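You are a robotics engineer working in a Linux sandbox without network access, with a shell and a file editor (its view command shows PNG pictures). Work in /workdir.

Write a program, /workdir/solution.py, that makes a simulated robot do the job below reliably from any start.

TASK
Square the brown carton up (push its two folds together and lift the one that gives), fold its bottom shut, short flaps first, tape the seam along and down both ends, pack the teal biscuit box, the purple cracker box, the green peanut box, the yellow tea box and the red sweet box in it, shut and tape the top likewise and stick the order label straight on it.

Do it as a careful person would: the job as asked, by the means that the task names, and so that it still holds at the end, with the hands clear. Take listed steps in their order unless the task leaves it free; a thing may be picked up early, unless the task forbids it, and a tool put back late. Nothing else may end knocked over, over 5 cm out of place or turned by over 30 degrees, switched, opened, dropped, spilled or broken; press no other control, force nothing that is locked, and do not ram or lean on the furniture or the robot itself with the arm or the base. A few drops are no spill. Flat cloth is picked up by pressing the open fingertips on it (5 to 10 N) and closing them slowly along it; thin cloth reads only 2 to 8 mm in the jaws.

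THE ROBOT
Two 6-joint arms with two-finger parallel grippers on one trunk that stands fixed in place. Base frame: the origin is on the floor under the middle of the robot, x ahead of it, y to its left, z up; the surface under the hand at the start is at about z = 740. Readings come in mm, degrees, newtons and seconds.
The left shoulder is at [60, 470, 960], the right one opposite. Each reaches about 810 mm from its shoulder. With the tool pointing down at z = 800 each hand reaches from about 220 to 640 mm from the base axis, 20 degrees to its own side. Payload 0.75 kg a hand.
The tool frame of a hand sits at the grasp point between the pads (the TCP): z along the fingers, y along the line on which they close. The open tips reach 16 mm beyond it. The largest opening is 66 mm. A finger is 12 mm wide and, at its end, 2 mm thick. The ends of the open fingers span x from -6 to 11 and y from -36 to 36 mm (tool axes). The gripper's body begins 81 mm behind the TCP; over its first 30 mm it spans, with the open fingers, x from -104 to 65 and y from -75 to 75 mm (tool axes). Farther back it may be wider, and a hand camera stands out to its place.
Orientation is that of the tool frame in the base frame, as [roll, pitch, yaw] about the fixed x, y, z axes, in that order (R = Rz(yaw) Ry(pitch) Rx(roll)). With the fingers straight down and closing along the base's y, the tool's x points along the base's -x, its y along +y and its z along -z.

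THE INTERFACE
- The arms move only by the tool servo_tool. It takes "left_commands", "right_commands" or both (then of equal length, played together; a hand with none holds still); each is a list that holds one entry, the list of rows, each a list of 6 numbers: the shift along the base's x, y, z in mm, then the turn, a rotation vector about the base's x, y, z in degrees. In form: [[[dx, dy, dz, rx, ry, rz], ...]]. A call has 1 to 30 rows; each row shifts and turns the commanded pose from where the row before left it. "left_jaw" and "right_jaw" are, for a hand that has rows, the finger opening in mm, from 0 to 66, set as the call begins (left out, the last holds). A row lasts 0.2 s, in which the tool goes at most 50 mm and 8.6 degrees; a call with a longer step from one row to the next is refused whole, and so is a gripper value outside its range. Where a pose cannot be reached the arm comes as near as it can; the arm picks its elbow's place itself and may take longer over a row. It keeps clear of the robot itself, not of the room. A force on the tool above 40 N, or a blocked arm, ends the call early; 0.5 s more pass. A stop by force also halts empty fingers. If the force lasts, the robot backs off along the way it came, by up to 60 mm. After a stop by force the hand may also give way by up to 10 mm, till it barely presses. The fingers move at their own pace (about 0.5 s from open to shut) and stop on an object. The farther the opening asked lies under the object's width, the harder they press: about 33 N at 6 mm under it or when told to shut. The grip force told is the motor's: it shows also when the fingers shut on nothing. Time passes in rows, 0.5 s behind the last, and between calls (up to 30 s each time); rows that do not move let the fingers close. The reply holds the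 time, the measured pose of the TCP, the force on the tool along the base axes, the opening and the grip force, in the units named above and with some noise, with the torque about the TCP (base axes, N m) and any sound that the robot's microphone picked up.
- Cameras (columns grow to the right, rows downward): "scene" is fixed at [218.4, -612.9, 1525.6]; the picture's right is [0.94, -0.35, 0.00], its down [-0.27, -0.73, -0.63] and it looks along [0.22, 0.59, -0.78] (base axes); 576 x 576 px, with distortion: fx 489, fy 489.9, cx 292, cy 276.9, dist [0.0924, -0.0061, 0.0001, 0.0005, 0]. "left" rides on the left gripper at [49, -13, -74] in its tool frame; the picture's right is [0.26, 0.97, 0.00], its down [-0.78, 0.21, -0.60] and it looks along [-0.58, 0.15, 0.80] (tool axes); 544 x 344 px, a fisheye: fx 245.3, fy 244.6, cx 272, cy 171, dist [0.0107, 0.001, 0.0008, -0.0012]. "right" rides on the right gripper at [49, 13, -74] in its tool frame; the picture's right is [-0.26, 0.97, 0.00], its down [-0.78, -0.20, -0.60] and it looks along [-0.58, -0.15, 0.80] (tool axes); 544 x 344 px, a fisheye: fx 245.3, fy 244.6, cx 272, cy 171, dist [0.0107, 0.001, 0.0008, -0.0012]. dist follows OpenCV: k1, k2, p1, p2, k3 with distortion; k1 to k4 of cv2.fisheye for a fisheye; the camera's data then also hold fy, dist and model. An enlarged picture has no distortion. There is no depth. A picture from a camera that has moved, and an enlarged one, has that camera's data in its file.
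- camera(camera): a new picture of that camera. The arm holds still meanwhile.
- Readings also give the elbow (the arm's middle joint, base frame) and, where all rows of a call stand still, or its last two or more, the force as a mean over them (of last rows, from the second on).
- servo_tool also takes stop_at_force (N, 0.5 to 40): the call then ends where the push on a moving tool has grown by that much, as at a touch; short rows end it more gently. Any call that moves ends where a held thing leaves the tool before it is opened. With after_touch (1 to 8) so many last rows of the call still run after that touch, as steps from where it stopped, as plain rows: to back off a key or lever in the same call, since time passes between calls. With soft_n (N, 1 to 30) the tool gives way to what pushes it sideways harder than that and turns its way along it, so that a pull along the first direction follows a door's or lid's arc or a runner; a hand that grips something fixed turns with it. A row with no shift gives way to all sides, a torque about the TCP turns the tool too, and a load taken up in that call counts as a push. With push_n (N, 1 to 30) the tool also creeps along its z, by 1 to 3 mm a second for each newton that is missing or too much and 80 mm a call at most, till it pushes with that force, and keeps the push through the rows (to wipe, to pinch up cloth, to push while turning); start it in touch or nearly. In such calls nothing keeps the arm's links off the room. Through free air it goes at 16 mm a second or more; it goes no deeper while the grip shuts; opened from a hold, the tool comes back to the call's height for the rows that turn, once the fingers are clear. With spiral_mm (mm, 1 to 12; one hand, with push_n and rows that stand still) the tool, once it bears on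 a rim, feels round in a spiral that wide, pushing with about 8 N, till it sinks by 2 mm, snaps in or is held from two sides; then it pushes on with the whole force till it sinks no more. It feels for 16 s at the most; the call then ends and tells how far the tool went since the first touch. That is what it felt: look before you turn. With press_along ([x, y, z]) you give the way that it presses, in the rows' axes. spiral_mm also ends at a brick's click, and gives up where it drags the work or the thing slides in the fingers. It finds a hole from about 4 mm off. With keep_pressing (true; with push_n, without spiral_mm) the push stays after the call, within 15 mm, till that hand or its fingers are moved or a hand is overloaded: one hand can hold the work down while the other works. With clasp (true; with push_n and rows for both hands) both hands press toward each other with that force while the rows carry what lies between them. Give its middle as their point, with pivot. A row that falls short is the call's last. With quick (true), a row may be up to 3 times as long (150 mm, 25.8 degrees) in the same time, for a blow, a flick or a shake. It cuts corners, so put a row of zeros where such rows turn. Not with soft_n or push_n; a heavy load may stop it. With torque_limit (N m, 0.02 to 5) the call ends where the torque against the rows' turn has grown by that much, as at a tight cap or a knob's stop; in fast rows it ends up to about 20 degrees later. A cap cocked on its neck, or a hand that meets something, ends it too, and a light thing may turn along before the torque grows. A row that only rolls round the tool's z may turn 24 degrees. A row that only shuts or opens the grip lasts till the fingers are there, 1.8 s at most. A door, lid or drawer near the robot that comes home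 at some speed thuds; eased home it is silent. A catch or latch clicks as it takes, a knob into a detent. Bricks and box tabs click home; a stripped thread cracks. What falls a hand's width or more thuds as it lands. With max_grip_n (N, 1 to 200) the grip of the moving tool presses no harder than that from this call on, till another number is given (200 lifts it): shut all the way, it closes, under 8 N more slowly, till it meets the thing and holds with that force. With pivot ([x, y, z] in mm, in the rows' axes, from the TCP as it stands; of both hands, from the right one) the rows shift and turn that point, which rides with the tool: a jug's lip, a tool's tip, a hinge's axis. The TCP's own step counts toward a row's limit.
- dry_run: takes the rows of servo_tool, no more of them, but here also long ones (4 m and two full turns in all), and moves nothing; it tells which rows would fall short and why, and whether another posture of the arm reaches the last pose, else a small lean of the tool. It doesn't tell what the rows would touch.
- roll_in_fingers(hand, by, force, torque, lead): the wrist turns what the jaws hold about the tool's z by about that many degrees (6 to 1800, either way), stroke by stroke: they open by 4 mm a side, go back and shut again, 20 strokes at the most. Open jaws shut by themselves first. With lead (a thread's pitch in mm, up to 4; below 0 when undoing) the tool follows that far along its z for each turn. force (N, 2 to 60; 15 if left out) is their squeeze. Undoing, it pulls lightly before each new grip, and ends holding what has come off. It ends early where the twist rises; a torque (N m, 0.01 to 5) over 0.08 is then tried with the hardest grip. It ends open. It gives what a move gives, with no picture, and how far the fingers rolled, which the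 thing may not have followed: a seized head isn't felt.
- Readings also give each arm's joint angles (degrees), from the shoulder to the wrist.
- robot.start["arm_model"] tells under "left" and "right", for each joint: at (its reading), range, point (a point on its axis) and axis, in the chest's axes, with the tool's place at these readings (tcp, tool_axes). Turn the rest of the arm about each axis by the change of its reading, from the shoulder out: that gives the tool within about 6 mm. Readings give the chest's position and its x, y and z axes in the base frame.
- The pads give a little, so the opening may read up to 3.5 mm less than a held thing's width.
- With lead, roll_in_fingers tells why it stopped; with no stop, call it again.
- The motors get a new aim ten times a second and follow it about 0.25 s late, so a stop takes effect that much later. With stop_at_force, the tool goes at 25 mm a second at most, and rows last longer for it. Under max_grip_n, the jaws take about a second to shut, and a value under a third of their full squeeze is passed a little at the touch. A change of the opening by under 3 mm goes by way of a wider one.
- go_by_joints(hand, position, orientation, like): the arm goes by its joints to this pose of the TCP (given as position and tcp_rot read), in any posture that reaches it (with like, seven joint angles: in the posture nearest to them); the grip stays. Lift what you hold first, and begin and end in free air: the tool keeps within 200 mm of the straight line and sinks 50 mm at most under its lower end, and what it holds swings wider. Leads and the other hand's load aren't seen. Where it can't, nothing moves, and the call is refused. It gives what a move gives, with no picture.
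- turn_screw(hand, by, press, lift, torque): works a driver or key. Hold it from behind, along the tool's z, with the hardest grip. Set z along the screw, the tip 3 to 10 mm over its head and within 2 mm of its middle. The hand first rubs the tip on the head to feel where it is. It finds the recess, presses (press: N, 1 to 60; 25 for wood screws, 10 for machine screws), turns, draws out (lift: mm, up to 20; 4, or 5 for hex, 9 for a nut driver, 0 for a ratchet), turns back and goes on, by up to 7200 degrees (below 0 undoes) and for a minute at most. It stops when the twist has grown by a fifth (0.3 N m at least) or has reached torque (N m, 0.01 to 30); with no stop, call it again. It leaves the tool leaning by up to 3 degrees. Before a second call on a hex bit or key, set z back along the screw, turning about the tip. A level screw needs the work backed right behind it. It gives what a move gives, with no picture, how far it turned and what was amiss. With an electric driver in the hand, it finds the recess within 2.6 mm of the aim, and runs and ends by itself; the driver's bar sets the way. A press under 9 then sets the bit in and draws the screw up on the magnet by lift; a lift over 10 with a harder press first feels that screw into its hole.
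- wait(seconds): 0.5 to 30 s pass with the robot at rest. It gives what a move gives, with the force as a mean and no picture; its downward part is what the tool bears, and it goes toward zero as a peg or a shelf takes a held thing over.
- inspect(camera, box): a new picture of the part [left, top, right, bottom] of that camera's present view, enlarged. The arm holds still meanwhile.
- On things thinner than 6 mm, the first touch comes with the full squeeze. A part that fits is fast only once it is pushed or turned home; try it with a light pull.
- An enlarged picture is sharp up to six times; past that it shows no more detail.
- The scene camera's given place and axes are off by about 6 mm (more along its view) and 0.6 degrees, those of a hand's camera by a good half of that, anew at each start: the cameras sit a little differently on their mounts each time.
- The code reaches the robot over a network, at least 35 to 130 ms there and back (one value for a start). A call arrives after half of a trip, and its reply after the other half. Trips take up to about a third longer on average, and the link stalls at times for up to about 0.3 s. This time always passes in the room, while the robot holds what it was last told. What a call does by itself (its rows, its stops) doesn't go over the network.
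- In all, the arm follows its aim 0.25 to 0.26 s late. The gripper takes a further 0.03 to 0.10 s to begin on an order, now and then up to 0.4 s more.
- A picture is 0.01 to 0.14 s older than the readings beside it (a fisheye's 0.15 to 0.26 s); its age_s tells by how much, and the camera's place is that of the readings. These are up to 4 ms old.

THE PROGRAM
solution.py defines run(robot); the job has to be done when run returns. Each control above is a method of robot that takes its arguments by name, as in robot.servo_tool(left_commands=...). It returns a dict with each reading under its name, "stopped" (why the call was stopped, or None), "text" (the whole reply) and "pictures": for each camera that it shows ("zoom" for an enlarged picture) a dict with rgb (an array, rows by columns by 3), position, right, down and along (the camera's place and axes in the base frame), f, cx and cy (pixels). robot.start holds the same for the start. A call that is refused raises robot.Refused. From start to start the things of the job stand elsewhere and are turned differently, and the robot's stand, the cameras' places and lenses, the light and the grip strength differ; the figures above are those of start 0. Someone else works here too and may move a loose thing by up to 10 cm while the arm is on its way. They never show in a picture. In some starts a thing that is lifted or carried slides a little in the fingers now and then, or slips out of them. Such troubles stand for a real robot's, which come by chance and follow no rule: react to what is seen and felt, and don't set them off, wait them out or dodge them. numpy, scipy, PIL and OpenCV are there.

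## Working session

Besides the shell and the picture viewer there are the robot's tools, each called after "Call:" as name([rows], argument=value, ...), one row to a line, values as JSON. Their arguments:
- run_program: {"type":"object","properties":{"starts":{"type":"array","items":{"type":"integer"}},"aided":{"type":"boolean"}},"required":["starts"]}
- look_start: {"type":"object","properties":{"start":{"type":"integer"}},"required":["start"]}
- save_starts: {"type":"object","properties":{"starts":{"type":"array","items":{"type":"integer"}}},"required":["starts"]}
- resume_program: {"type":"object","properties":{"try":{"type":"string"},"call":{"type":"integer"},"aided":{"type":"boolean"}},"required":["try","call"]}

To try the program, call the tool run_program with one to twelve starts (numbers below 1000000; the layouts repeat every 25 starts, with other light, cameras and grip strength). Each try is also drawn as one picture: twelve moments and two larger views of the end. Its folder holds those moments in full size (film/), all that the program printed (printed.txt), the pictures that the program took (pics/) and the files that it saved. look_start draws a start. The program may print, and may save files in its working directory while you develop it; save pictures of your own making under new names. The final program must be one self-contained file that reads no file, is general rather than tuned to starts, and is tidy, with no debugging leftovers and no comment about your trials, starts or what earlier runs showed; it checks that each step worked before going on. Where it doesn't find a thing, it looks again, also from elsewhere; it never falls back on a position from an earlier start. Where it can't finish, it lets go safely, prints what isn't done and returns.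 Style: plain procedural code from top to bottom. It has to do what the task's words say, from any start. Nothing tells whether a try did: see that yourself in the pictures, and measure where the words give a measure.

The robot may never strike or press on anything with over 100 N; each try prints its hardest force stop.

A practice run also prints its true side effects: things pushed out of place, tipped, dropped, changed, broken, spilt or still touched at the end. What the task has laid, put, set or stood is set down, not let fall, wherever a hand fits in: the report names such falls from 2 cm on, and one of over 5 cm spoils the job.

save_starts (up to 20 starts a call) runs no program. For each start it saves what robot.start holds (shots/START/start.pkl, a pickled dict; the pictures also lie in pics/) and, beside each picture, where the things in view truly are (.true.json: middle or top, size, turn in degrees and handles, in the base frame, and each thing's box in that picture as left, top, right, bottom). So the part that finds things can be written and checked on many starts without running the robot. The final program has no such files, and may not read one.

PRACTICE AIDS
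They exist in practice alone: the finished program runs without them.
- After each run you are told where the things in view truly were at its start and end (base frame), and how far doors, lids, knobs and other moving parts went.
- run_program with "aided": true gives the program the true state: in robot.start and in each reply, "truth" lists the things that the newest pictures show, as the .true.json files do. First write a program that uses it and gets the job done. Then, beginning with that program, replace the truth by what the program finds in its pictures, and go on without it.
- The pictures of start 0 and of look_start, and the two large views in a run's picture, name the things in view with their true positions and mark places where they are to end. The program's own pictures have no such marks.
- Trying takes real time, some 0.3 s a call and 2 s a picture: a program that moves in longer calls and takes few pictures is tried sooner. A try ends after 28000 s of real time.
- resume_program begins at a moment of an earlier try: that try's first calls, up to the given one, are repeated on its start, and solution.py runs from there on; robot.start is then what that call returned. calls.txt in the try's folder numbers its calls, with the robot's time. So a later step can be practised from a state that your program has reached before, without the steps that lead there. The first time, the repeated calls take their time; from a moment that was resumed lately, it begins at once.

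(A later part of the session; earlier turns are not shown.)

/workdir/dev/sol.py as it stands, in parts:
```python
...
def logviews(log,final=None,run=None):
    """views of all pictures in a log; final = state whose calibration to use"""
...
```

Call:
run_program(starts=[2,3,6,9,11,15,24], aided=true)

```text
start 2: the program ran to its end; ended at 692 s after 459 calls; force stops 0; side effects: none; picture: runs/078_start2/film.png
truly, at the start (base frame, mm): brown carton middle [434.0, 50.0, 742.0], turned -90.0 degrees; teal biscuit box middle [359.0, 225.0, 758.0], turned 2.0 degrees; brown carton inside top [384.0, 50.0, 818.0], turned -90.0 degrees; purple cracker box middle [319.0, 326.0, 760.0], turned 175.0 degrees; green peanut box middle [509.0, 253.0, 757.0], turned -135.0 degrees; yellow tea box middle [667.0, 123.0, 761.0], turned 96.0 degrees; red sweet box middle [606.0, 313.0, 753.0], turned -93.0 degrees; order label middle [649.0, -145.0, 815.0], turned -90.0 degrees; brown carton back bottom flap middle [340.0, -100.0, 751.0], turned to 0.0 degrees (shut 90.0, open 0.0); brown carton front bottom flap middle [340.0, 50.0, 742.0], turned to 0.0 degrees (shut 90.0, open 0.0); brown carton back wall middle [434.0, -100.0, 751.0], turned to 178.0 degrees (shut 90.0, open 0.0); brown carton left bottom flap middle [344.0, 85.0, 748.0], turned to 0.0 degrees (shut 90.0, open 0.0); brown carton left wall middle [434.0, 85.0, 748.0], turned to 2.0 degrees (shut 90.0, open 0.0); brown carton back top flap middle [528.0, -100.0, 751.0], turned to 0.0 degrees (shut 90.0, open 0.0); brown carton front top flap middle [528.0, 50.0, 742.0], turned to 0.0 degrees (shut 90.0, open 0.0); brown carton left top flap middle [524.0, 85.0, 748.0],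 turned to 0.0 degrees (shut 90.0, open 0.0)
truly, at the end (base frame, mm): brown carton middle [450.0, -17.0, 797.0], turned -102.0 degrees; teal biscuit box middle [369.0, -86.0, 765.0], turned -7.0 degrees; purple cracker box middle [390.0, 34.0, 767.0], turned 169.0 degrees; green peanut box middle [404.0, 79.0, 764.0], turned 169.0 degrees; yellow tea box middle [661.0, 125.0, 761.0], turned 92.0 degrees; red sweet box middle [606.0, 313.0, 753.0], turned -93.0 degrees; order label middle [649.0, -145.0, 815.0], turned -90.0 degrees; brown carton left wall middle [397.0, 106.0, 797.0], turned to 88.1 degrees (shut 90.0, open 0.0); brown carton left top flap middle [397.0, 106.0, 887.0], turned to -0.0 degrees (shut 90.0, open 0.0); brown carton left bottom flap middle [390.0, 68.0, 746.0], turned to 90.0 degrees (shut 90.0, open 0.0); brown carton front top flap middle [449.0, -17.0, 891.0], turned to 1.3 degrees (shut 90.0, open 0.0); brown carton front bottom flap middle [412.0, -9.0, 742.0], turned to 90.3 degrees (shut 90.0, open 0.0); carton leaflet middle [843.0, 85.0, 873.0], turned -90.0 degrees; brown carton back wall middle [298.0, 9.0, 797.0], turned to 91.9 degrees (shut 90.0, open 0.0); brown carton back top flap middle [299.0, 9.0, 891.0], turned to 0.7 degrees (shut 90.0, open 0.0); blue towel middle [385.0, -545.0, 767.0], its own corners [[467.0, -512.0, 768.0], [392.0, -566.0, 752.0], [437.0, -632.0, 756.0], [357.0, -468.0, 748.0]], 21% lying open
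truly, parts that move: brown carton back bottom flap turns from 90 (shut) to 0 (open) degrees: 0 at the start, -5.9 to 90.4 on the way, 90.2 at the end; brown carton front bottom flap turns from 90 (shut) to 0 (open) degrees: 0 at the start, 0 to 90.5 on the way, 90.3 at the end; brown carton back wall turns from 90 (shut) to 0 (open) degrees: 178 at the start, 45 to 178 on the way, 91.9 at the end; brown carton left bottom flap turns from 90 (shut) to 0 (open) degrees: 0 at the start, 0 to 158.8 on the way, 90 at the end; brown carton left wall turns from 90 (shut) to 0 (open) degrees: 2 at the start, 2 to 135 on the way, 88.1 at the end; brown carton back top flap turns from 90 (shut) to 0 (open) degrees: 0 at the start, -1.3 to 3.3 on the way, 0.7 at the end; brown carton front top flap turns from 90 (shut) to 0 (open) degrees: 0 at the start, 0 to 2.1 on the way, 1.3 at the end; brown carton left top flap turns from 90 (shut) to 0 (open) degrees: 0 at the start, 0 to 0 on the way, -0 at the end
layout 2 inliers [ 82 107 115 186 141 192 237 202 249 191  60  34 172 277 336]
FAILED in pull_nearer call 458 t 692.0 Trouble('no further box could be picked up')

start 3: the program ran to its end; ended at 463 s after 158 calls; force stops 1, the hardest at 40 N; side effects: order box left is still touched; order box left bottom is still touched; picture: runs/078_start3/film.png
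truly, at the start (base frame, mm): teal biscuit box middle [356.0, -28.0, 758.0], turned 18.0 degrees; brown carton inside top [405.0, -222.0, 818.0], turned -113.0 degrees; purple cracker box middle [362.0, 61.0, 760.0], turned -8.0 degrees; green peanut box middle [672.0, -112.0, 757.0], turned -117.0 degrees; yellow tea box middle [564.0, -43.0, 761.0], turned -19.0 degrees; red sweet box middle [552.0, 37.0, 753.0], turned 2.0 degrees; order label middle [630.0, -308.0, 815.0], turned -77.0 degrees; brown carton back wall middle [392.0, -379.0, 751.0], turned to 178.0 degrees (shut 90.0, open 0.0); brown carton back top flap middle [478.0, -416.0, 751.0], turned to 0.0 degrees (shut 90.0, open 0.0); brown carton right wall middle [378.0, -412.0, 744.0], turned to 2.0 degrees (shut 90.0, open 0.0); brown carton right top flap middle [461.0, -447.0, 744.0], turned to -0.0 degrees (shut 90.0, open 0.0); brown carton back bottom flap middle [305.0, -342.0, 751.0], turned to 0.0 degrees (shut 90.0, open 0.0); brown carton right bottom flap middle [295.0, -376.0, 744.0], turned to -0.0 degrees (shut 90.0, open 0.0); brown carton front top flap middle [537.0, -278.0, 742.0], turned to 0.0 degrees (shut 90.0, open 0.0); red tape gun middle [551.0, -589.0, 769.0], turned -5.0 degrees; brown carton left bottom flap middle [381.0, -174.0, 748.0], turned to 0.0 degrees (shut 90.0, open 0.0)
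truly, at the end (base frame, mm): brown carton middle [345.0, -280.0, 871.0], turned -41.0 degrees; teal biscuit box middle [356.0, -28.0, 758.0], turned 18.0 degrees; brown carton inside top [395.0, -222.0, 921.0], turned -41.0 degrees; purple cracker box middle [362.0, 61.0, 760.0], turned -8.0 degrees; green peanut box middle [672.0, -112.0, 757.0], turned -117.0 degrees; yellow tea box middle [564.0, -43.0, 761.0], turned -19.0 degrees; red sweet box middle [552.0, 37.0, 753.0], turned 2.0 degrees; order label middle [630.0, -308.0, 815.0], turned -77.0 degrees; brown carton left bottom flap middle [325.0, -162.0, 889.0], turned to 155.0 degrees (shut 90.0, open 0.0); brown carton left wall middle [314.0, -150.0, 872.0], turned to 87.4 degrees (shut 90.0, open 0.0); brown carton back wall middle [451.0, -169.0, 871.0], turned to 92.6 degrees (shut 90.0, open 0.0); brown carton left top flap middle [314.0, -150.0, 782.0], turned to 0.0 degrees (shut 90.0, open 0.0); brown carton back bottom flap middle [451.0, -168.0, 965.0], turned to -0.7 degrees (shut 90.0, open 0.0); brown carton front bottom flap middle [345.0, -280.0, 965.0], turned to 0.2 degrees (shut 90.0, open 0.0); brown carton back top flap middle [451.0, -168.0, 778.0], turned to -0.3 degrees (shut 90.0, open 0.0); brown carton right bottom flap middle [454.0, -272.0, 922.0], turned to 92.3 degrees (shut 90.0, open 0.0)
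truly, parts that move: brown carton back wall turns from 90 (shut) to 0 (open) degrees: 178 at the start, 45 to 178 on the way, 92.6 at the end; brown carton back top flap turns from 90 (shut) to 0 (open) degrees: 0 at the start, -0.3 to 1 on the way, -0.3 at the end; brown carton right wall turns from 90 (shut) to 0 (open) degrees: 2 at the start, 2 to 135 on the way, 88.2 at the end; brown carton right top flap turns from 90 (shut) to 0 (open) degrees: -0 at the start, -0 to 0.1 on the way, 0.1 at the end; brown carton back bottom flap turns from 90 (shut) to 0 (open) degrees: 0 at the start, -9.4 to 1.2 on the way, -0.7 at the end; brown carton right bottom flap turns from 90 (shut) to 0 (open) degrees: -0 at the start, -0 to 155.2 on the way, 92.3 at the end; brown carton front top flap turns from 90 (shut) to 0 (open) degrees: 0 at the start, 0 to 1.5 on the way, 1.2 at the end; brown carton left bottom flap turns from 90 (shut) to 0 (open) degrees: 0 at the start, 0 to 155 on the way, 155 at the end
layout 3 inliers [ 45  36 138 122 133  98 192 260  85 223   0 128 126 228 278]
FAILED in fold_short_flap call 157 t 462.9 Trouble('the right arm was stopped: stopped in row 6 (right hand): the held thing left the tool; the commanded pose is now the measured one')

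start 6: the program ran to its end; ended at 277 s after 161 calls; force stops 0; side effects: order box back bottom is still touched; order box front bottom is still touched; picture: runs/078_start6/film.png
truly, at the start (base frame, mm): teal biscuit box middle [393.0, 70.0, 758.0], turned -13.0 degrees; brown carton inside top [377.0, -101.0, 818.0], turned -110.0 degrees; purple cracker box middle [328.0, 170.0, 760.0], turned 4.0 degrees; green peanut box middle [627.0, -53.0, 757.0], turned 126.0 degrees; yellow tea box middle [592.0, 155.0, 761.0], turned -180.0 degrees; red sweet box middle [543.0, 64.0, 753.0], turned -89.0 degrees; order label middle [630.0, -317.0, 815.0], turned -87.0 degrees; brown carton left bottom flap middle [351.0, -55.0, 748.0], turned to 0.0 degrees (shut 90.0, open 0.0); brown carton back bottom flap middle [285.0, -227.0, 751.0], turned to 0.0 degrees (shut 90.0, open 0.0); brown carton front bottom flap middle [336.0, -86.0, 742.0], turned to 0.0 degrees (shut 90.0, open 0.0); brown carton left wall middle [436.0, -85.0, 748.0], turned to 2.0 degrees (shut 90.0, open 0.0); brown carton back wall middle [374.0, -259.0, 751.0], turned to 178.0 degrees (shut 90.0, open 0.0); brown carton right bottom flap middle [277.0, -262.0, 744.0], turned to -0.0 degrees (shut 90.0, open 0.0); brown carton right wall middle [362.0, -292.0, 744.0], turned to 2.0 degrees (shut 90.0, open 0.0); brown carton back top flap middle [462.0, -291.0, 751.0], turned to 0.0 degrees (shut 90.0, open 0.0); brown carton left top flap middle [520.0, -115.0, 748.0], turned to 0.0 degrees (shut 90.0, open 0.0)
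truly, at the end (base frame, mm): brown carton middle [373.0, -188.0, 871.0], turned -35.0 degrees; teal biscuit box middle [396.0, 79.0, 758.0], turned -17.0 degrees; brown carton inside top [417.0, -125.0, 921.0], turned -35.0 degrees; purple cracker box middle [328.0, 170.0, 760.0], turned 4.0 degrees; green peanut box middle [632.0, -49.0, 757.0], turned 120.0 degrees; yellow tea box middle [592.0, 155.0, 761.0], turned -180.0 degrees; red sweet box middle [543.0, 64.0, 753.0], turned -89.0 degrees; order label middle [630.0, -317.0, 815.0], turned -87.0 degrees; brown carton left bottom flap middle [359.0, -85.0, 920.0], turned to 93.9 degrees (shut 90.0, open 0.0); brown carton left wall middle [329.0, -62.0, 871.0], turned to 87.4 degrees (shut 90.0, open 0.0); brown carton front bottom flap middle [395.0, -157.0, 931.0], turned to 84.3 degrees (shut 90.0, open 0.0); brown carton back bottom flap middle [445.0, -97.0, 929.0], turned to 87.0 degrees (shut 90.0, open 0.0); red tape gun middle [497.0, -502.0, 769.0], turned 5.0 degrees; brown carton back wall middle [467.0, -66.0, 871.0], turned to 92.6 degrees (shut 90.0, open 0.0); yellow collar middle [547.0, -613.0, 762.0], turned 90.0 degrees; brown carton right bottom flap middle [481.0, -169.0, 923.0], turned to 90.8 degrees (shut 90.0, open 0.0)
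truly, parts that move: brown carton left bottom flap turns from 90 (shut) to 0 (open) degrees: 0 at the start, 0 to 155.4 on the way, 93.9 at the end; brown carton back bottom flap turns from 90 (shut) to 0 (open) degrees: 0 at the start, -7.1 to 90.3 on the way, 87 at the end; brown carton front bottom flap turns from 90 (shut) to 0 (open) degrees: 0 at the start, 0 to 90.4 on the way, 84.3 at the end; brown carton left wall turns from 90 (shut) to 0 (open) degrees: 2 at the start, 2 to 90.8 on the way, 87.4 at the end; brown carton back wall turns from 90 (shut) to 0 (open) degrees: 178 at the start, 45 to 178 on the way, 92.6 at the end; brown carton right bottom flap turns from 90 (shut) to 0 (open) degrees: -0 at the start, -0 to 152.4 on the way, 90.8 at the end; brown carton right wall turns from 90 (shut) to 0 (open) degrees: 2 at the start, 2 to 135 on the way, 87.4 at the end; brown carton back top flap turns from 90 (shut) to 0 (open) degrees: 0 at the start, -0.9 to 1.3 on the way, -0.9 at the end
layout 6 inliers [ 37  21 206 113 168  87 187 164  92 228   1 159 128 157 276]
FAILED in fetch_gun call 160 t 276.6 Trouble('the right arm was stopped: stopped in row 10 (right hand): the held thing left the tool; the commanded pose is now the measured one')

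start 9: the program ran to its end; ended at 223 s after 125 calls; force stops 0; side effects: order box right is still touched; order box right bottom is still touched; picture: runs/078_start9/film.png
truly, at the start (base frame, mm): brown carton middle [398.0, 49.0, 742.0], turned -83.0 degrees; teal biscuit box middle [353.0, 225.0, 758.0], turned -7.0 degrees; brown carton inside top [349.0, 43.0, 818.0], turned -83.0 degrees; purple cracker box middle [343.0, 319.0, 760.0], turned 6.0 degrees; green peanut box middle [630.0, 161.0, 757.0], turned 37.0 degrees; yellow tea box middle [490.0, 261.0, 761.0], turned 147.0 degrees; red sweet box middle [606.0, 283.0, 753.0], turned 104.0 degrees; order label middle [639.0, -126.0, 815.0], turned -88.0 degrees; brown carton back bottom flap middle [323.0, -111.0, 751.0], turned to 0.0 degrees (shut 90.0, open 0.0); brown carton front bottom flap middle [305.0, 38.0, 742.0], turned to 0.0 degrees (shut 90.0, open 0.0); brown carton right bottom flap middle [330.0, -145.0, 744.0], turned to -0.0 degrees (shut 90.0, open 0.0); brown carton left bottom flap middle [305.0, 73.0, 748.0], turned to 0.0 degrees (shut 90.0, open 0.0); brown carton back wall middle [416.0, -100.0, 751.0], turned to 178.0 degrees (shut 90.0, open 0.0); brown carton right wall middle [420.0, -135.0, 744.0], turned to 2.0 degrees (shut 90.0, open 0.0); brown carton left wall middle [394.0, 84.0, 748.0], turned to 2.0 degrees (shut 90.0, open 0.0); brown carton back top flap middle [509.0, -89.0, 751.0], turned to 0.0 degrees (shut 90.0, open 0.0)
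truly, at the end (base frame, mm): brown carton middle [350.0, -135.0, 874.0], turned -38.0 degrees; teal biscuit box middle [345.0, 226.0, 758.0], turned -6.0 degrees; brown carton inside top [397.0, -74.0, 923.0], turned -38.0 degrees; purple cracker box middle [343.0, 319.0, 760.0], turned 6.0 degrees; green peanut box middle [630.0, 161.0, 757.0], turned 37.0 degrees; yellow tea box middle [490.0, 261.0, 761.0], turned 147.0 degrees; red sweet box middle [606.0, 283.0, 753.0], turned 104.0 degrees; order label middle [639.0, -126.0, 815.0], turned -88.0 degrees; brown carton right bottom flap middle [473.0, -134.0, 892.0], turned to 156.1 degrees (shut 90.0, open 0.0); brown carton right wall middle [486.0, -144.0, 876.0], turned to 89.7 degrees (shut 90.0, open 0.0); brown carton back wall middle [446.0, -15.0, 874.0], turned to 90.3 degrees (shut 90.0, open 0.0); brown carton right top flap middle [487.0, -145.0, 786.0], turned to -0.0 degrees (shut 90.0, open 0.0); brown carton back bottom flap middle [444.0, -14.0, 967.0], turned to 1.4 degrees (shut 90.0, open 0.0); brown carton front bottom flap middle [349.0, -133.0, 967.0], turned to 0.1 degrees (shut 90.0, open 0.0); brown carton back top flap middle [447.0, -16.0, 780.0], turned to 0.3 degrees (shut 90.0, open 0.0); brown carton front top flap middle [352.0, -135.0, 780.0], turned to 1.2 degrees (shut 90.0, open 0.0)
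truly, parts that move: brown carton back bottom flap turns from 90 (shut) to 0 (open) degrees: 0 at the start, -6 to 1.5 on the way, 1.4 at the end; brown carton front bottom flap turns from 90 (shut) to 0 (open) degrees: 0 at the start, 0 to 0.1 on the way, 0.1 at the end; brown carton right bottom flap turns from 90 (shut) to 0 (open) degrees: -0 at the start, -0 to 156.1 on the way, 156.1 at the end; brown carton left bottom flap turns from 90 (shut) to 0 (open) degrees: 0 at the start, 0 to 0 on the way, 0 at the end; brown carton back wall turns from 90 (shut) to 0 (open) degrees: 178 at the start, 45 to 178 on the way, 90.3 at the end; brown carton right wall turns from 90 (shut) to 0 (open) degrees: 2 at the start, 2 to 135 on the way, 89.7 at the end; brown carton left wall turns from 90 (shut) to 0 (open) degrees: 2 at the start, 2 to 93.1 on the way, 89.6 at the end; brown carton back top flap turns from 90 (shut) to 0 (open) degrees: 0 at the start, -0.1 to 0.3 on the way, 0.3 at the end
layout 9 inliers [ 65  65 123  77  88 110 108  75  93 114  26  26  63 157 145]
FAILED in fold_short_flap call 124 t 223.0 Trouble('the right arm was stopped: stopped in row 6 (right hand): the held thing left the tool; the commanded pose is now the measured one')

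start 11: the program ran to its end; ended at 191 s after 94 calls; force stops 0; side effects: order box right is still touched; order box right bottom is still touched; picture: runs/078_start11/film.png
truly, at the start (base frame, mm): brown carton middle [348.0, -157.0, 742.0], turned -73.0 degrees; teal biscuit box middle [579.0, 72.0, 758.0], turned 140.0 degrees; brown carton inside top [301.0, -171.0, 818.0], turned -73.0 degrees; purple cracker box middle [319.0, 36.0, 760.0], turned 12.0 degrees; green peanut box middle [425.0, 104.0, 757.0], turned 97.0 degrees; yellow tea box middle [612.0, -44.0, 761.0], turned -84.0 degrees; red sweet box middle [576.0, -176.0, 753.0], turned -95.0 degrees; order label middle [585.0, -325.0, 815.0], turned -91.0 degrees; brown carton back top flap middle [481.0, -273.0, 751.0], turned to 0.0 degrees (shut 90.0, open 0.0); brown carton back wall middle [391.0, -301.0, 751.0], turned to 178.0 degrees (shut 90.0, open 0.0); label feeder middle [611.0, -325.0, 777.0], turned -91.0 degrees; brown carton left top flap middle [424.0, -97.0, 748.0], turned to 0.0 degrees (shut 90.0, open 0.0); red tape gun middle [424.0, -522.0, 769.0], turned 14.0 degrees; brown carton left wall middle [338.0, -123.0, 748.0], turned to 2.0 degrees (shut 90.0, open 0.0); brown carton back bottom flap middle [302.0, -328.0, 751.0], turned to 0.0 degrees (shut 90.0, open 0.0); brown carton front top flap middle [438.0, -130.0, 742.0], turned to 0.0 degrees (shut 90.0, open 0.0)
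truly, at the end (base frame, mm): brown carton middle [305.0, -211.0, 871.0], turned -52.0 degrees; teal biscuit box middle [579.0, 72.0, 758.0], turned 140.0 degrees; brown carton inside top [365.0, -163.0, 921.0], turned -52.0 degrees; purple cracker box middle [291.0, 116.0, 760.0], turned 15.0 degrees; green peanut box middle [425.0, 104.0, 757.0], turned 97.0 degrees; yellow tea box middle [612.0, -44.0, 761.0], turned -84.0 degrees; red sweet box middle [576.0, -176.0, 753.0], turned -95.0 degrees; order label middle [585.0, -325.0, 815.0], turned -91.0 degrees; brown carton right bottom flap middle [426.0, -240.0, 888.0], turned to 156.1 degrees (shut 90.0, open 0.0); brown carton right wall middle [435.0, -252.0, 871.0], turned to 88.7 degrees (shut 90.0, open 0.0); brown carton back wall middle [427.0, -118.0, 871.0], turned to 91.3 degrees (shut 90.0, open 0.0); brown carton right top flap middle [435.0, -252.0, 782.0], turned to -0.0 degrees (shut 90.0, open 0.0); brown carton back bottom flap middle [428.0, -117.0, 965.0], turned to -1.1 degrees (shut 90.0, open 0.0); brown carton front bottom flap middle [304.0, -211.0, 965.0], turned to -1.4 degrees (shut 90.0, open 0.0); brown carton back top flap middle [427.0, -118.0, 778.0], turned to 0.4 degrees (shut 90.0, open 0.0); brown carton front top flap middle [305.0, -210.0, 778.0], turned to 1.4 degrees (shut 90.0, open 0.0)
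truly, parts that move: brown carton back top flap turns from 90 (shut) to 0 (open) degrees: 0 at the start, 0 to 1.2 on the way, 0.4 at the end; brown carton back wall turns from 90 (shut) to 0 (open) degrees: 178 at the start, 45 to 178 on the way, 91.3 at the end; brown carton left top flap turns from 90 (shut) to 0 (open) degrees: 0 at the start, 0 to 0 on the way, 0 at the end; brown carton left wall turns from 90 (shut) to 0 (open) degrees: 2 at the start, 2 to 135 on the way, 85.5 at the end; brown carton back bottom flap turns from 90 (shut) to 0 (open) degrees: 0 at the start, -1.5 to 3.2 on the way, -1.1 at the end; brown carton front top flap turns from 90 (shut) to 0 (open) degrees: 0 at the start, 0 to 2.6 on the way, 1.4 at the end; brown carton front bottom flap turns from 90 (shut) to 0 (open) degrees: 0 at the start, -1.5 to 3.6 on the way, -1.4 at the end; brown carton left bottom flap turns from 90 (shut) to 0 (open) degrees: 0 at the start, 0 to 0.6 on the way, 0.6 at the end
layout 11 inliers [ 25  20  29  88  29  81  36  89  39  63   0  25  14 101  98]
FAILED in fold_short_flap call 93 t 191.0 Trouble('the right arm was stopped: stopped in row 6 (right hand): the held thing left the tool; the commanded pose is now the measured one')

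start 15: the program ran to its end; ended at 427 s after 233 calls; force stops 0; side effects: none; picture: runs/078_start15/film.png
truly, at the start (base frame, mm): teal biscuit box middle [457.0, 67.0, 758.0], turned 92.0 degrees; brown carton inside top [353.0, -178.0, 818.0], turned -108.0 degrees; purple cracker box middle [316.0, 122.0, 760.0], turned -16.0 degrees; green peanut box middle [604.0, -235.0, 757.0], turned 168.0 degrees; yellow tea box middle [613.0, -31.0, 761.0], turned -46.0 degrees; red sweet box middle [563.0, 96.0, 753.0], turned -36.0 degrees; order label middle [565.0, -354.0, 815.0], turned -92.0 degrees; brown carton back wall middle [355.0, -336.0, 751.0], turned to 178.0 degrees (shut 90.0, open 0.0); brown carton back bottom flap middle [265.0, -307.0, 751.0], turned to 0.0 degrees (shut 90.0, open 0.0); brown carton right wall middle [344.0, -369.0, 744.0], turned to 2.0 degrees (shut 90.0, open 0.0); brown carton right bottom flap middle [258.0, -341.0, 744.0], turned to -0.0 degrees (shut 90.0, open 0.0); brown carton back top flap middle [444.0, -364.0, 751.0], turned to 0.0 degrees (shut 90.0, open 0.0); brown carton right top flap middle [429.0, -397.0, 744.0], turned to -0.0 degrees (shut 90.0, open 0.0); brown carton front bottom flap middle [311.0, -164.0, 742.0], turned to 0.0 degrees (shut 90.0, open 0.0); brown carton left wall middle [411.0, -159.0, 748.0], turned to 2.0 degrees (shut 90.0, open 0.0); brown carton left bottom flap middle [326.0, -132.0, 748.0], turned to 0.0 degrees (shut 90.0, open 0.0)
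truly, at the end (base frame, mm): brown carton middle [330.0, -161.0, 871.0], turned -34.0 degrees; teal biscuit box middle [457.0, 67.0, 758.0], turned 92.0 degrees; brown carton inside top [373.0, -98.0, 921.0], turned -34.0 degrees; purple cracker box middle [316.0, 122.0, 760.0], turned -16.0 degrees; green peanut box middle [604.0, -235.0, 757.0], turned 168.0 degrees; yellow tea box middle [613.0, -31.0, 761.0], turned -46.0 degrees; red sweet box middle [563.0, 96.0, 753.0], turned -36.0 degrees; order label middle [565.0, -354.0, 815.0], turned -92.0 degrees; brown carton left wall middle [284.0, -36.0, 871.0], turned to 87.4 degrees (shut 90.0, open 0.0); brown carton left bottom flap middle [314.0, -59.0, 921.0], turned to 93.3 degrees (shut 90.0, open 0.0); brown carton left top flap middle [284.0, -36.0, 782.0], turned to -0.0 degrees (shut 90.0, open 0.0); brown carton front bottom flap middle [352.0, -130.0, 927.0], turned to 90.3 degrees (shut 90.0, open 0.0); brown carton back bottom flap middle [401.0, -70.0, 927.0], turned to 90.4 degrees (shut 90.0, open 0.0); brown carton back wall middle [422.0, -38.0, 871.0], turned to 92.6 degrees (shut 90.0, open 0.0); brown carton front top flap middle [330.0, -161.0, 778.0], turned to -0.5 degrees (shut 90.0, open 0.0); brown carton back top flap middle [422.0, -39.0, 778.0], turned to 1.7 degrees (shut 90.0, open 0.0)
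truly, parts that move: brown carton back wall turns from 90 (shut) to 0 (open) degrees: 178 at the start, 45 to 178 on the way, 92.6 at the end; brown carton back bottom flap turns from 90 (shut) to 0 (open) degrees: 0 at the start, -7.2 to 90.4 on the way, 90.4 at the end; brown carton right wall turns from 90 (shut) to 0 (open) degrees: 2 at the start, 2 to 135 on the way, 87.4 at the end; brown carton right bottom flap turns from 90 (shut) to 0 (open) degrees: -0 at the start, -0 to 155.8 on the way, 92.9 at the end; brown carton back top flap turns from 90 (shut) to 0 (open) degrees: 0 at the start, -1.4 to 1.7 on the way, 1.7 at the end; brown carton right top flap turns from 90 (shut) to 0 (open) degrees: -0 at the start, -0 to 0.2 on the way, 0.2 at the end; brown carton front bottom flap turns from 90 (shut) to 0 (open) degrees: 0 at the start, 0 to 90.4 on the way, 90.3 at the end; brown carton left wall turns from 90 (shut) to 0 (open) degrees: 2 at the start, 2 to 90.7 on the way, 87.4 at the end
layout 15 inliers [  3  20  74  90  60  60  73 139  16 132   0 102  77 109 158]
FAILED in turn_over call 232 t 426.1 Trouble("the right hand cannot get at the carton's right end")

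start 24: the program ran to its end; ended at 1202 s after 666 calls; force stops 0; side effects: none; picture: runs/078_start24/film.png
truly, at the start (base frame, mm): brown carton middle [364.0, -19.0, 742.0], turned -70.0 degrees; teal biscuit box middle [341.0, 154.0, 758.0], turned 7.0 degrees; brown carton inside top [317.0, -36.0, 818.0], turned -70.0 degrees; purple cracker box middle [356.0, 260.0, 760.0], turned -9.0 degrees; green peanut box middle [518.0, 176.0, 757.0], turned 12.0 degrees; yellow tea box middle [475.0, 263.0, 761.0], turned -90.0 degrees; red sweet box middle [567.0, 47.0, 753.0], turned 31.0 degrees; order label middle [634.0, -106.0, 815.0], turned -97.0 degrees; brown carton left bottom flap middle [267.0, -16.0, 748.0], turned to 0.0 degrees (shut 90.0, open 0.0); brown carton front bottom flap middle [276.0, -51.0, 742.0], turned to 0.0 degrees (shut 90.0, open 0.0); brown carton left wall middle [352.0, 14.0, 748.0], turned to 2.0 degrees (shut 90.0, open 0.0); brown carton left top flap middle [437.0, 44.0, 748.0], turned to 0.0 degrees (shut 90.0, open 0.0); brown carton back bottom flap middle [326.0, -192.0, 751.0], turned to 0.0 degrees (shut 90.0, open 0.0); brown carton back wall middle [414.0, -160.0, 751.0], turned to 178.0 degrees (shut 90.0, open 0.0); brown carton right bottom flap middle [341.0, -224.0, 744.0], turned to -0.0 degrees (shut 90.0, open 0.0); brown carton front top flap middle [452.0, 12.0, 742.0], turned to 0.0 degrees (shut 90.0, open 0.0)
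truly, at the end (base frame, mm): brown carton middle [498.0, 124.0, 797.0], turned -91.0 degrees; order label middle [380.0, 134.0, 855.0], turned 0.0 degrees; brown carton left top flap middle [423.0, 197.0, 849.0], turned to 89.9 degrees (shut 90.0, open 0.0); brown carton left wall middle [422.0, 235.0, 797.0], turned to 88.4 degrees (shut 90.0, open 0.0); brown carton back top flap middle [382.0, 121.0, 853.0], turned to 90.2 degrees (shut 90.0, open 0.0); brown carton back wall middle [344.0, 122.0, 797.0], turned to 91.6 degrees (shut 90.0, open 0.0); red tape gun middle [463.0, -356.0, 769.0], turned 20.0 degrees; brown carton front top flap middle [459.0, 124.0, 853.0], turned to 90.3 degrees (shut 90.0, open 0.0)
truly, parts that move: brown carton left bottom flap turns from 90 (shut) to 0 (open) degrees: 0 at the start, 0 to 159.8 on the way, 89.7 at the end; brown carton front bottom flap turns from 90 (shut) to 0 (open) degrees: 0 at the start, 0 to 90.5 on the way, 90 at the end; brown carton left wall turns from 90 (shut) to 0 (open) degrees: 2 at the start, 2 to 92.9 on the way, 88.4 at the end; brown carton left top flap turns from 90 (shut) to 0 (open) degrees: 0 at the start, 0 to 141.4 on the way, 89.9 at the end; brown carton back bottom flap turns from 90 (shut) to 0 (open) degrees: 0 at the start, -2.9 to 90.5 on the way, 90 at the end; brown carton back wall turns from 90 (shut) to 0 (open) degrees: 178 at the start, 45 to 178 on the way, 91.6 at the end; brown carton right bottom flap turns from 90 (shut) to 0 (open) degrees: -0 at the start, -0 to 158.7 on the way, 89.7 at the end; brown carton front top flap turns from 90 (shut) to 0 (open) degrees: 0 at the start, 0 to 90.5 on the way, 90.3 at the end
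layout 24 inliers [28 39 43 58 22 68 77 85 60 59 24  1 39 96 94]
done 1201.5 cpu 181
```

```bash
cd /workdir; sed -n 30,62p /tmp/pslog | cut -c1-150; for n in $(seq 0 24); do [ -s /tmp/mk$n ] && echo "== $n: $(head -n 3 /tmp/mk$n | cut -c1-130 | tr '\n' '|')"; done
```

```text
Mem:            3984         480        3432          13         295        3503
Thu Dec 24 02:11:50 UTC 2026
USER       PID %CPU %MEM    VSZ   RSS TTY      STAT START   TIME COMMAND
root         1  0.2  0.5  74884 21084 ?        S<Ll Dec23   1:19 /process_api --firecracker-init --addr 0.0.0.0:2024 --max-ws-buffer-size 32768 --bloc
               total        used        free      shared  buff/cache   available
Mem:            3984         832        3058          13         317        3151
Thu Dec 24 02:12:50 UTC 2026
USER       PID %CPU %MEM    VSZ   RSS TTY      STAT START   TIME COMMAND
root         1  0.2  0.5  75212 21508 ?        S<Ll Dec23   1:19 /process_api --firecracker-init --addr 0.0.0.0:2024 --max-ws-buffer-size 32768 --bloc
               total        used        free      shared  buff/cache   available
Mem:            3984        1115        2749          13         344        2869
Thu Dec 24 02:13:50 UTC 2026
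USER       PID %CPU %MEM    VSZ   RSS TTY      STAT START   TIME COMMAND
== 0: !! call 283 right margin 24 q5 2 jump 80 [  37.6  -10.   130.5 -150.9   -3.8  149.6] [ 397.4 -201.5 1002.7]|done 875.0 cpu 201|mock ok, time 875 calls 383|
== 1: !! call 79 right margin 36 q5 18 jump 26 [-27.3  11.5 142.2  96.1  17.6  54.3] [ 391.3 -573.1  805.3]|!! call 266 right margin 36 q5 18 jump 26 [-27.6  11.5 142.2  96.1  17.6  54.3] [ 390.6 -575.1  805.3]|done 814.6 cpu 76|
== 2: !! call 72 right margin 41 q5 17 jump 25 [ 30.2  14.3 136.7 -89.7  16.6 -62.8] [ 408.6 -333.3  805.7]|!! call 236 right margin 41 q5 17 jump 25 [ 29.8  14.3 136.7 -89.7  16.6 -62.8] [ 409.4 -335.5  805.7]|done 741.6 cpu 74|
== 5: done 769.2 cpu 114|mock ok, time 769 calls 357|
== 6: !! call 350 left margin 42 q5 15 jump 23 [ 54.3  26.7 115.  -17.5 -16.   13.3] [358.5  26.3 847.6]|done 897.4 cpu 141|mock ok, time 897 calls 387|
== 7: FAILED in slide_carton call 223 t 499.8 Trouble('the right arm finds no clear way')|mock ok, time 500 calls 223|
== 8: !! call 194 right margin 29 q5 22 jump 21 [ 39.4  15.2 148.8  59.3 -24.2 -23.7] [ 343.9 -327.9  781.7]|FAILED in best_place call 311 t 716.0 Trouble('there is no good place for the carton')|mock ok, time 716 calls 311|
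== 9: !! call 37 right margin 42 q5 26 jump 20 [  48.3   20.6   67.5    4.    69.7 -100.4] [ 407.3  -60.5 1045.4]|done 744.2 cpu 97|mock ok, time 744 calls 337|
== 10: done 761.6 cpu 80|mock ok, time 762 calls 338|
== 11: done 905.6 cpu 107|mock ok, time 906 calls 408|
== 12: !! call 76 right margin 29 q5 12 jump 40 [   8.     8.2  148.9 -124.4   15.   -46.7] [ 383.4 -467.4  805.4]|!! call 104 right margin 30 q5 14 jump 21 [  9.5  -0.4 147.8 -90.1  14.4 -87.5] [ 387.8 -465.5  845.1]|!! call 124 left margin 10 q5 20 jump 21 [ 68.3  36.2 108.9  29.4 -61.3  59.3] [353.7 -34.5 929.3]|
== 13: !! call 77 right margin 46 q5 13 jump 28 [-19.1  17.  131.6  86.7  12.6  73. ] [ 453.3 -560.1  806.1]|!! call 278 right margin 46 q5 13 jump 28 [-19.1  17.  131.6  86.7  12.6  73. ] [ 453.3 -560.1  806.1]|done 855.4 cpu 83|
== 14: !! call 72 right margin 44 q5 13 jump 29 [ 16.6  15.9 133.7 -90.2  13.2 -68.5] [ 447.3 -402.1  805.9]|FAILED in slide_carton call 230 t 513.4 Trouble('the right arm finds no clear way')|mock ok, time 513 calls 230|
== 15: !! call 73 right margin 47 q5 12 jump 29 [-17.2  17.5 130.9  88.9  12.3  82.7] [ 460.8 -550.   806. ]|FAILED in turn_over call 119 t 293.4 Trouble("the right hand cannot get at the carton's right end")|mock ok, time 293 calls 119|
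== 16: done 770.6 cpu 110|mock ok, time 771 calls 354|
== 17: done 846.6 cpu 89|mock ok, time 847 calls 368|
== 18: FAILED in pull_nearer call 249 t 501.6 Trouble('no further box could be picked up')|mock ok, time 502 calls 249|
== 19: done 905.6 cpu 126|mock ok, time 906 calls 376|
== 20: FAILED in best_place call 318 t 701.8 Trouble('there is no good place for the carton')|mock ok, time 702 calls 318|
== 21: !! call 72 right margin 41 q5 17 jump 25 [ 30.2  14.3 136.7 -89.7  16.6 -62.8] [ 408.6 -333.3  805.7]|!! call 241 right margin 41 q5 17 jump 25 [ 29.8  14.3 136.7 -89.7  16.6 -62.8] [ 409.4 -335.5  805.7]|done 745.2 cpu 75|
== 22: !! call 76 right margin 44 q5 15 jump 25 [ 29.   15.9 133.7 -86.9  15.3 -68.2] [ 423.9 -328.6  805.9]|!! call 245 right margin 44 q5 15 jump 25 [ 29.3  15.9 133.7 -86.9  15.3 -68.2] [ 423.  -326.3  805.9]|done 757.4 cpu 80|
== 23: !! call 77 right margin 37 q5 13 jump 36 [-10.9  12.4 140.8 109.8  13.3  61.3] [ 421.3 -495.6  805.5]|!! call 291 right margin 46 q5 6 jump 31 [  31.5   -9.1  129.5 -119.    -7.7  114.3] [ 418.  -222.7 1002.6]|!! call 302 right margin 37 q5 13 jump 36 [-10.9  12.4 140.8 109.8  13.3  61.3] [ 421.3 -495.6  805.5]|
== 24: !! call 44 right margin 42 q5 23 jump 23 [  48.3   20.6   67.5    4.    69.7 -100.4] [ 407.3  -60.5 1045.4]|!! call 83 right margin 40 q5 13 jump 33 [  19.1   14.5  137.8 -108.8   14.   -70.7] [ 431.  -389.8  805.7]|!! call 258 right margin 40 q5 13 jump 33 [  19.1   14.5  137.8 -108.8   14.   -70.7] [ 431.  -389.8  805.7]|
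```

View /workdir/runs/078_start24/film.png

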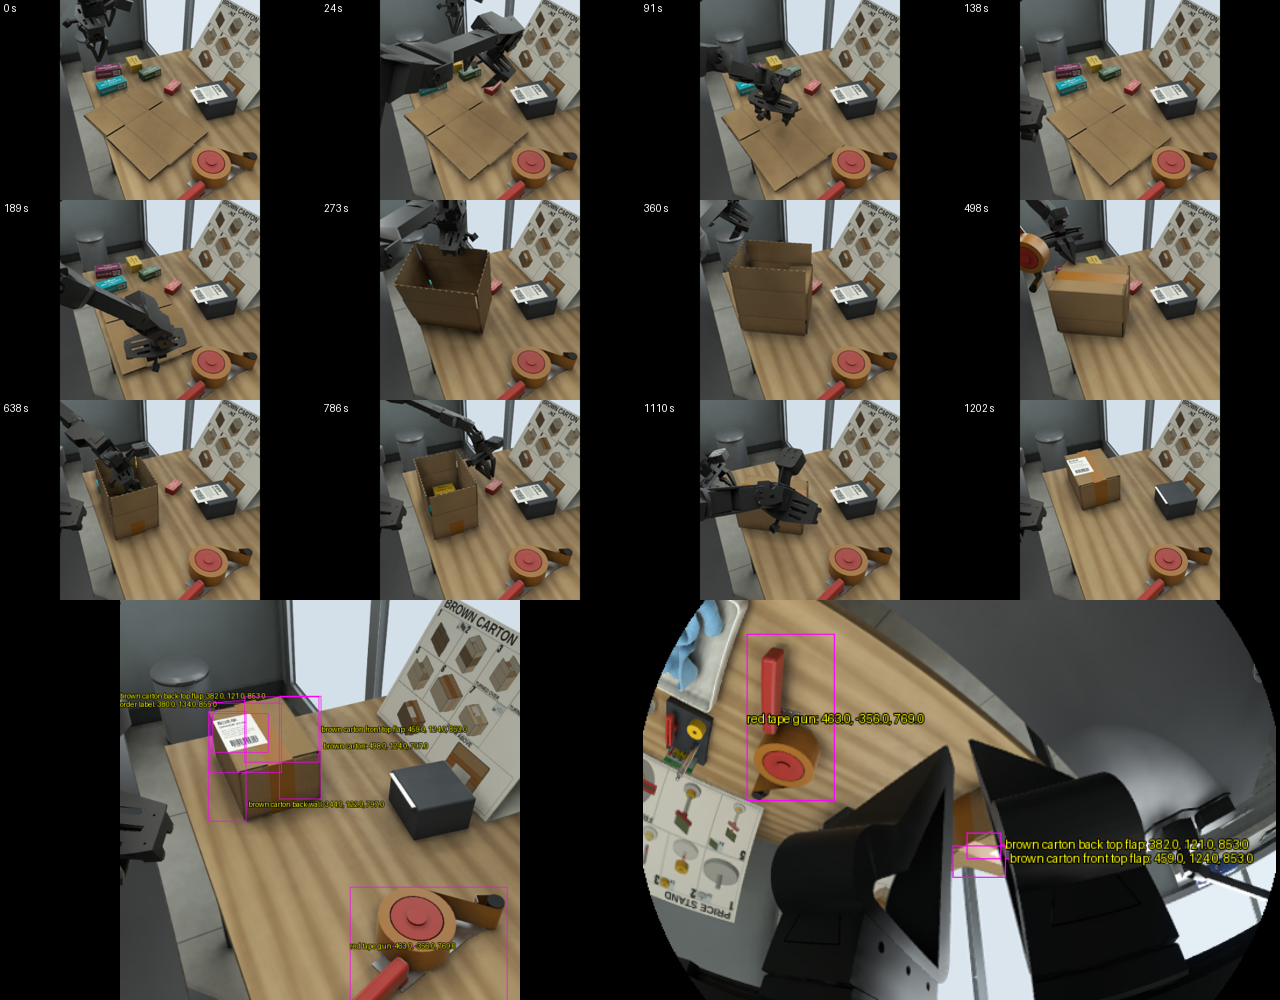

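```bash
cd /workdir
awk '/^Thu/{t=$4; n[t]=0; o[++k]=t} /python3.13 -u -/{n[t]++; p[t]=p[t]" "$2} END{for(i=1;i<=k;i++){ if(n[o[i]]!=last) print o[i], n[o[i]], p[o[i]]; last=n[o[i]]}}' /tmp/pslog; for s in 2 3 6 9 11 15 24; do echo $s $(tail -n 1 runs/078_start$s/calls.txt) pics $(ls runs/078_start$s/pics/*.png | wc -l); done; cat runs/078_start24/marks.txt | cut -c1-170 | sed -n 1,400p | grep -v "^     wall" | sed -n 1,110p
```

```text
02:10:50 1  10928
02:11:50 7  10960 10957 10952 10928 10981 10973 10989
02:19:50 6  10973 10957 10981 10989 10952 10960
02:20:50 5  10973 10957 10981 10989 10960
02:24:50 4  10973 10957 10989 10960
02:30:50 2  10957 10960
02:42:51 1  10960
03:06:51 0 
2 459 692.1 s inspect pics 158
3 158 463.1 s inspect pics 60
6 161 276.7 s inspect pics 66
9 125 223.2 s inspect pics 49
11 94 191.1 s inspect pics 38
15 233 426.5 s inspect pics 87
24 666 1201.5 s inspect pics 209
[-0.1  0.2 -0.  -0.8 -2.4  2.2] [ 0.2 -0.3 -0.1 -0.7 -1.7 -0.9] [ 1.2  0.4  0.6  0.1  0.1 -0. ] [ 3.5 -1.2 -4.6  0.   0.1  0. ] [ 0.4 -2.3  0.6 -0.2 -0.1 -0. ]
tube [364. -19.] 20 2.0
== drag_tube [] call 41 t 36.5
tube [350. -17.] 12 2.0
== drag_tube [] call 47 t 76.9
tube [347. -40.] 13 2.0
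== drag_tube [] call 53 t 94.7
tube [351. -45.] 17 2.0
== drag_tube [] call 59 t 111.3
tube [367. -37.] 18 2.0
== drag_tube [] call 65 t 137.9
tube [388. -20.] 7 2.0
== drag_tube [] call 71 t 166.6
tube [396.  -3.] -1 2.0
== square_up [] call 77 t 184.3
[83] landed {'left': np.float64(-0.9282328497387198), 'right': np.float64(2.966332963998184)} |L [438 119 741] e[-2  1  3] r1 F[-7  8 18] w0 |R [ 355 -275  745] e[0 0 2] 
[88] shoved |L [441 121 741] e[0 3 0] r0 F[2 0 3] w0 |R [ 354 -256  747] e[-1  4  0] r1 F[-6 -6  3] w0
[89] opening 2.0 12 379.8 |L [440 122 742] e[-1  1  0] r0 F[8 6 0] w0 |R [ 357 -253  747] e[2 3 0] r1 F[ -6 -13   5] w0
[90] opening 7 17 379.1 |L [440 123 741] e[-1  1  0] r0 F[ 4 14  5] w0 |R [ 356 -251  762] e[2 4 2] r1 F[ -2 -15  -9] w0
[91] opening 14 20 377.3 |L [439 123 741] e[-1  1  0] r0 F[ 6 11  6] w0 |R [ 358 -247  782] e[4 5 3] r1 F[ -4 -19  -7] w0
[92] opening 24 18 372.3 |L [439 123 741] e[-1  1  0] r0 F[9 8 4] w0 |R [ 360 -237  810] e[6 6 7] r2 F[ -4 -17  -2] w0
[93] opening 32 11 366.3 |L [439 123 741] e[-2  0  0] r0 F[3 7 2] w0 |R [ 356 -227  827] e[2 7 4] r1 F[-2 -9 -4] w0
[94] opening 40 7 360.5 |L [439 122 742] e[-2 -1  0] r0 F[ 8  0 -2] w0 |R [ 353 -219  839] e[-1  4 -2] r1 F[ -7 -10   2] w0
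[95] opening 50 5 348.4 |L [439 108 745] e[-1 -1 -1] r0 F[-8 11  2] w0 |R [ 354 -216  858] e[-1  1 -2] r0 F[-7 -9  2] w0
[96] opening 60 4 335.1 |L [438  97 746] e[-2 -1 -1] r0 F[-8 10  1] w0 |R [ 354 -209  874] e[ 0  0 -3] r0 F[ -7 -10   1] w0
[97] opening 70 4 319.8 |L [439  87 748] e[-1  1 -2] r0 F[0 4 3] w0 |R [ 355 -197  885] e[ 0  0 -3] r0 F[ -7 -11   1] w0
[98] opening 82 3 296.3 |L [439  73 752] e[-1  0 -1] r0 F[1 2 2] w0 |R [ 355 -182  895] e[ 0  0 -2] r0 F[ -8 -11   2] w0
[99] pressed |L [438  72 752] e[-2  0 -1] r0 F[1 2 2] w0 |R [ 358 -169  897] e[ 3 -3 -2] r1 F[ -5 -10  18] w0
[102] past |R [ 365 -143  899] e[ 9 -8  2] r1 F[-1 -8 15] w0
[103] past |R [ 372 -114  894] e[15 -9  6] r2 F[ 3 -6 18] w0
[104] past |R [354 -77 862] e[ -3   0 -11] r1 F[ -6 -11   3] w0
[105] past |R [360 -58 856] e[ 2 -3  1] r0 F[ -7 -15  17] w0
[107] squared |R [ 354 -216  948] e[-1 -2  0] r0 F[ 7 10 -2] w0
tube [343. -55.] -14 91.5
== best_place [] call 110 t 242.9
   -> [395. -50.] 148
== stand_up [] call 110 t 242.9
tube [343. -55.] -14 91.5
[115] pinched |R [250 -48 895] e[2 1 7] r2 F[-2 -1 11] w11
[116] swung |R [ 411  -60 1019] e[ 1 -1  0] r1 F[-8 -8 -4] w2
[117] down |R [ 413  -58 1004] e[2 1 4] r1 F[4 5 8] w2
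[119] upright |R [455   9 964] e[ 2 -1  0] r0 F[-2 -2 -1] w54
  K123 [390. -24. 871.] up 1.0 h 145 
== best_place [] call 123 t 283.5
   -> [395. -50.] 148
== slide_carton [] call 123 t 283.5
[128] clasped |L [114   3 108] e[0 3 1] r0 F[15 -4  4] w60 |R [-120    2  107] e[-7  2  0] r1 F[-18 -10  -6] w0
[129] moved |L [ 95  28 108] e[1 3 1] r1 F[18 -7  5] w60 |R [-138   13  107] e[-5  1  0] r0 F[-3  8  3] w0
  K136 [388. -47. 871.] up 1.0 h 149 
== fold_short_flap [0] call 136 t 329.3
  K138 [388. -47. 871.] up 1.0 h 149 
[142] astride |R [-94 -26 163] e[-4  4 -8] r1 F[-1 -1  6] w66
[143] low |R [-95 -27 141] e[-3  3 -7] r1 F[-1 -2  7] w50
[144] squeezed |R [-101  -29  145] e[ 0  1 -3] r0 F[2 5 0] w25
[147] left |R [-89 -29 300] e[ 1  1 -1] r0 F[ 4 14 -5] w66
  K149 [384. -48. 871.] up 1.0 h 149 bw=91 riB=96
== fold_short_flap [1] call 149 t 357.1
  K151 [384. -48. 871.] up 1.0 h 149 bw=91 riB=96
[155] astride |R [ 92 -28 163] e[ 2  2 -8] r1 F[0 1 6] w66
[156] low |R [ 90 -26 138] e[ -2   4 -10] r1 F[ 0 -2  6] w50
[157] squeezed |R [100 -27 139] e[-1  3 -9] r1 F[-1  5  1] w25
[160] left |R [ 89 -29 296] e[-1  1 -5] r0 F[ 1  3 -5] w66
  K162 [376. -45. 871.] up 1.0 h 150 bw=93 leB=97 riB=96
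  K164 [376. -45. 871.] up 1.0 h 150 bw=93 leB=97 riB=96
  K166 [376. -45. 871.] up 1.0 h 150 bw=93 leB=97 riB=96
  K168 [376. -45. 871.] up 1.0 h 150 bw=93 leB=97 riB=96
  K170 [376. -45. 871.] up 1.0 h 150 bw=93 leB=97 riB=96
== fold_long_flap [2] call 170 t 383.7
  K172 [376. -45. 871.] up 1.0 h 150 bw=93 leB=97 riB=96
[177] long |R [ -6 -22 183] e[-1  1 -6] r1 F[0 7 8] w36
== fold_long_flap [3] call 179 t 402.3
  K180 [373. -49. 871.] up 1.0 h 150 bw=93 frB=52 leB=97 riB=96
[186] long |R [ -6 -24 203] e[ 0  0 -3] r0 F[ 1 -5 12] w36
== hold_flaps [] call 186 t 414.0
  K188 [367. -61. 871.] up 1.0 h 149 baB=83 bw=93 frB=75 leB=96 riB=96
[192] held |L [ 83   4 192] e[-1  4  3] r1 F[-1  3 30] w62 |R [-26 -39 246] e[-1  0 -1] r0 F[ 0 -3 -6] w36
== fetch_gun [] call 192 t 423.3
[199] gun gripped |L [ 83   4 192] e[-1  4  3] r1 F[-1  2 28] w62 |R [-226  249   13] e[ 0  0 -1] r1 F[1 0 5] w23
[201] gun lifted |L [ 83   4 192] e[-1  4  3] r1 F[ 0  2 29] w62 |R [-228  248  141] e[-2 -1  3] r0 F[-3 -4 -9] w22
== tape_seam [] call 201 t 438.0
  tool in gun [-49.4 -20.   -6.4] beta 50 {'yaw': 9.0, 'tilt': 29}
  K206 [370. -55. 871.] up 1.0 h 149 baB=90 bw=92 frB=90 leB=96 riB=96
[207] gun ready |L [ 82  11 192] e[-1  3  3] r1 F[ 0  2 27] w62 |R [-212  -17  343] e[ 1 -2  8] r1 F[ 10  13 -10] w22
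  tool in gun [-59.5 -11.1 -12. ] beta 48 {'yaw': 156.0, 'tilt': 89}
[214] touch |L [ 83  12 193] e[-1  5  4] r1 F[ 1  1 29] w62 |R [-166  -26  323] e[18 -5  0] r2 F[-15 -12  -1] w23 >>heard: rip
[215] first end |L [ 84  13 193] e[0 6 4] r1 F[ 1  3 31] w62 |R [-163  -26  368] e[21 -5  5] r3 F[  2  14 -10] w23 >>heard: rip
  tool in gun [-60.8 -10.7 -11.8] beta 48 {'yaw': 59.0, 'tilt': 91}
[223] first half |L [ 83  11 192] e[-1  4  3] r1 F[ 2 -3 26] w62 |R [-86 -18 389] e[-3  3 -1] r1 F[ -4 -12   7] w22 >>heard: rip
[226] steady |L [ 58 -65 193] e[-2 -3  4] r1 F[ 2  0 28] w0 |R [-85 -18 388] e[-3  3 -1] r1 F[-3 -7  4] w22
[227] second half |L [ 58 -65 193] e[-2 -3  4] r1 F[ 1  0 29] w0 |R [ 64 -19 388] e[-2  2 -1] r0 F[ 0 -6  4] w22 >>heard: rip, rip, rip, rip
  tool in gun [-52.7 -11.6 -13.4] beta 48 {'yaw': -30.0, 'tilt': 92}
[237] touch |L [ 58 -65 193] e[-2 -3  4] r1 F[ 1  0 29] w0 |R [243 -27 301] e[-19  -5  -5] r2 F[ 17 -14  -5] w24 >>heard: rip
[238] last end |L [ 58 -65 193] e[-2 -3  4] r1 F[ 1  0 29] w0 |R [242 -28 273] e[-19  -5   2] r3 F[8 0 1] w23 >>heard: rip
[239] cut |L [ 58 -65 193] e[-2 -3  4] r1 F[-1 -1 29] w0 |R [179 -26 322] e[-15  -4   5] r2 F[ 13 -13  -1] w23 >>heard: snap
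[241] away |L [ 58 -65 193] e[-2 -3  4] r1 F[ 0  0 28] w0 |R [  4 -22 446] e[-3  0  6] r1 F[  2  12 -13] w22
== put_gun_back [] call 242 t 503.8
  K255 [368. -57. 871.] up 1.0 h 149 baB=90 frB=90 leB=96 riB=96
peer left 1
peer right 1
  K265 [368. -57. 871.] up 1.0 h 149 baB=90 frB=90 leB=96 riB=96
== best_place [] call 265 t 552.4
   -> [375. -10.] 90
== turn_over [] call 265 t 552.4
  K267 [368. -57. 871.] up 1.0 h 149 baB=90 frB=90 leB=96 riB=96
[273] clasped |L [114   3 113] e[0 3 1] r1 F[16 -4  6] w60 |R [-119    1  112] e[-5  1  0] r1 F[-10   0  -6] w0
[276] moved |L [  74 -150   77] e[-2 -9  0] r1 F[ 14 -12   4] w60 |R [-49  56  75] e[-9  2 -2] r2 F[-6 18  6] w0
  K283 [360. -10. 797.] up -1.0 h 89 bw=92 riB=93
== pack_box [] call 283 t 621.6
== pick_box ['left', 'green'] call 283 t 621.6
[290] gripped |L [ 195 -186   23] e[ 0  0 -1] r0 F[4 7 4] w44
```

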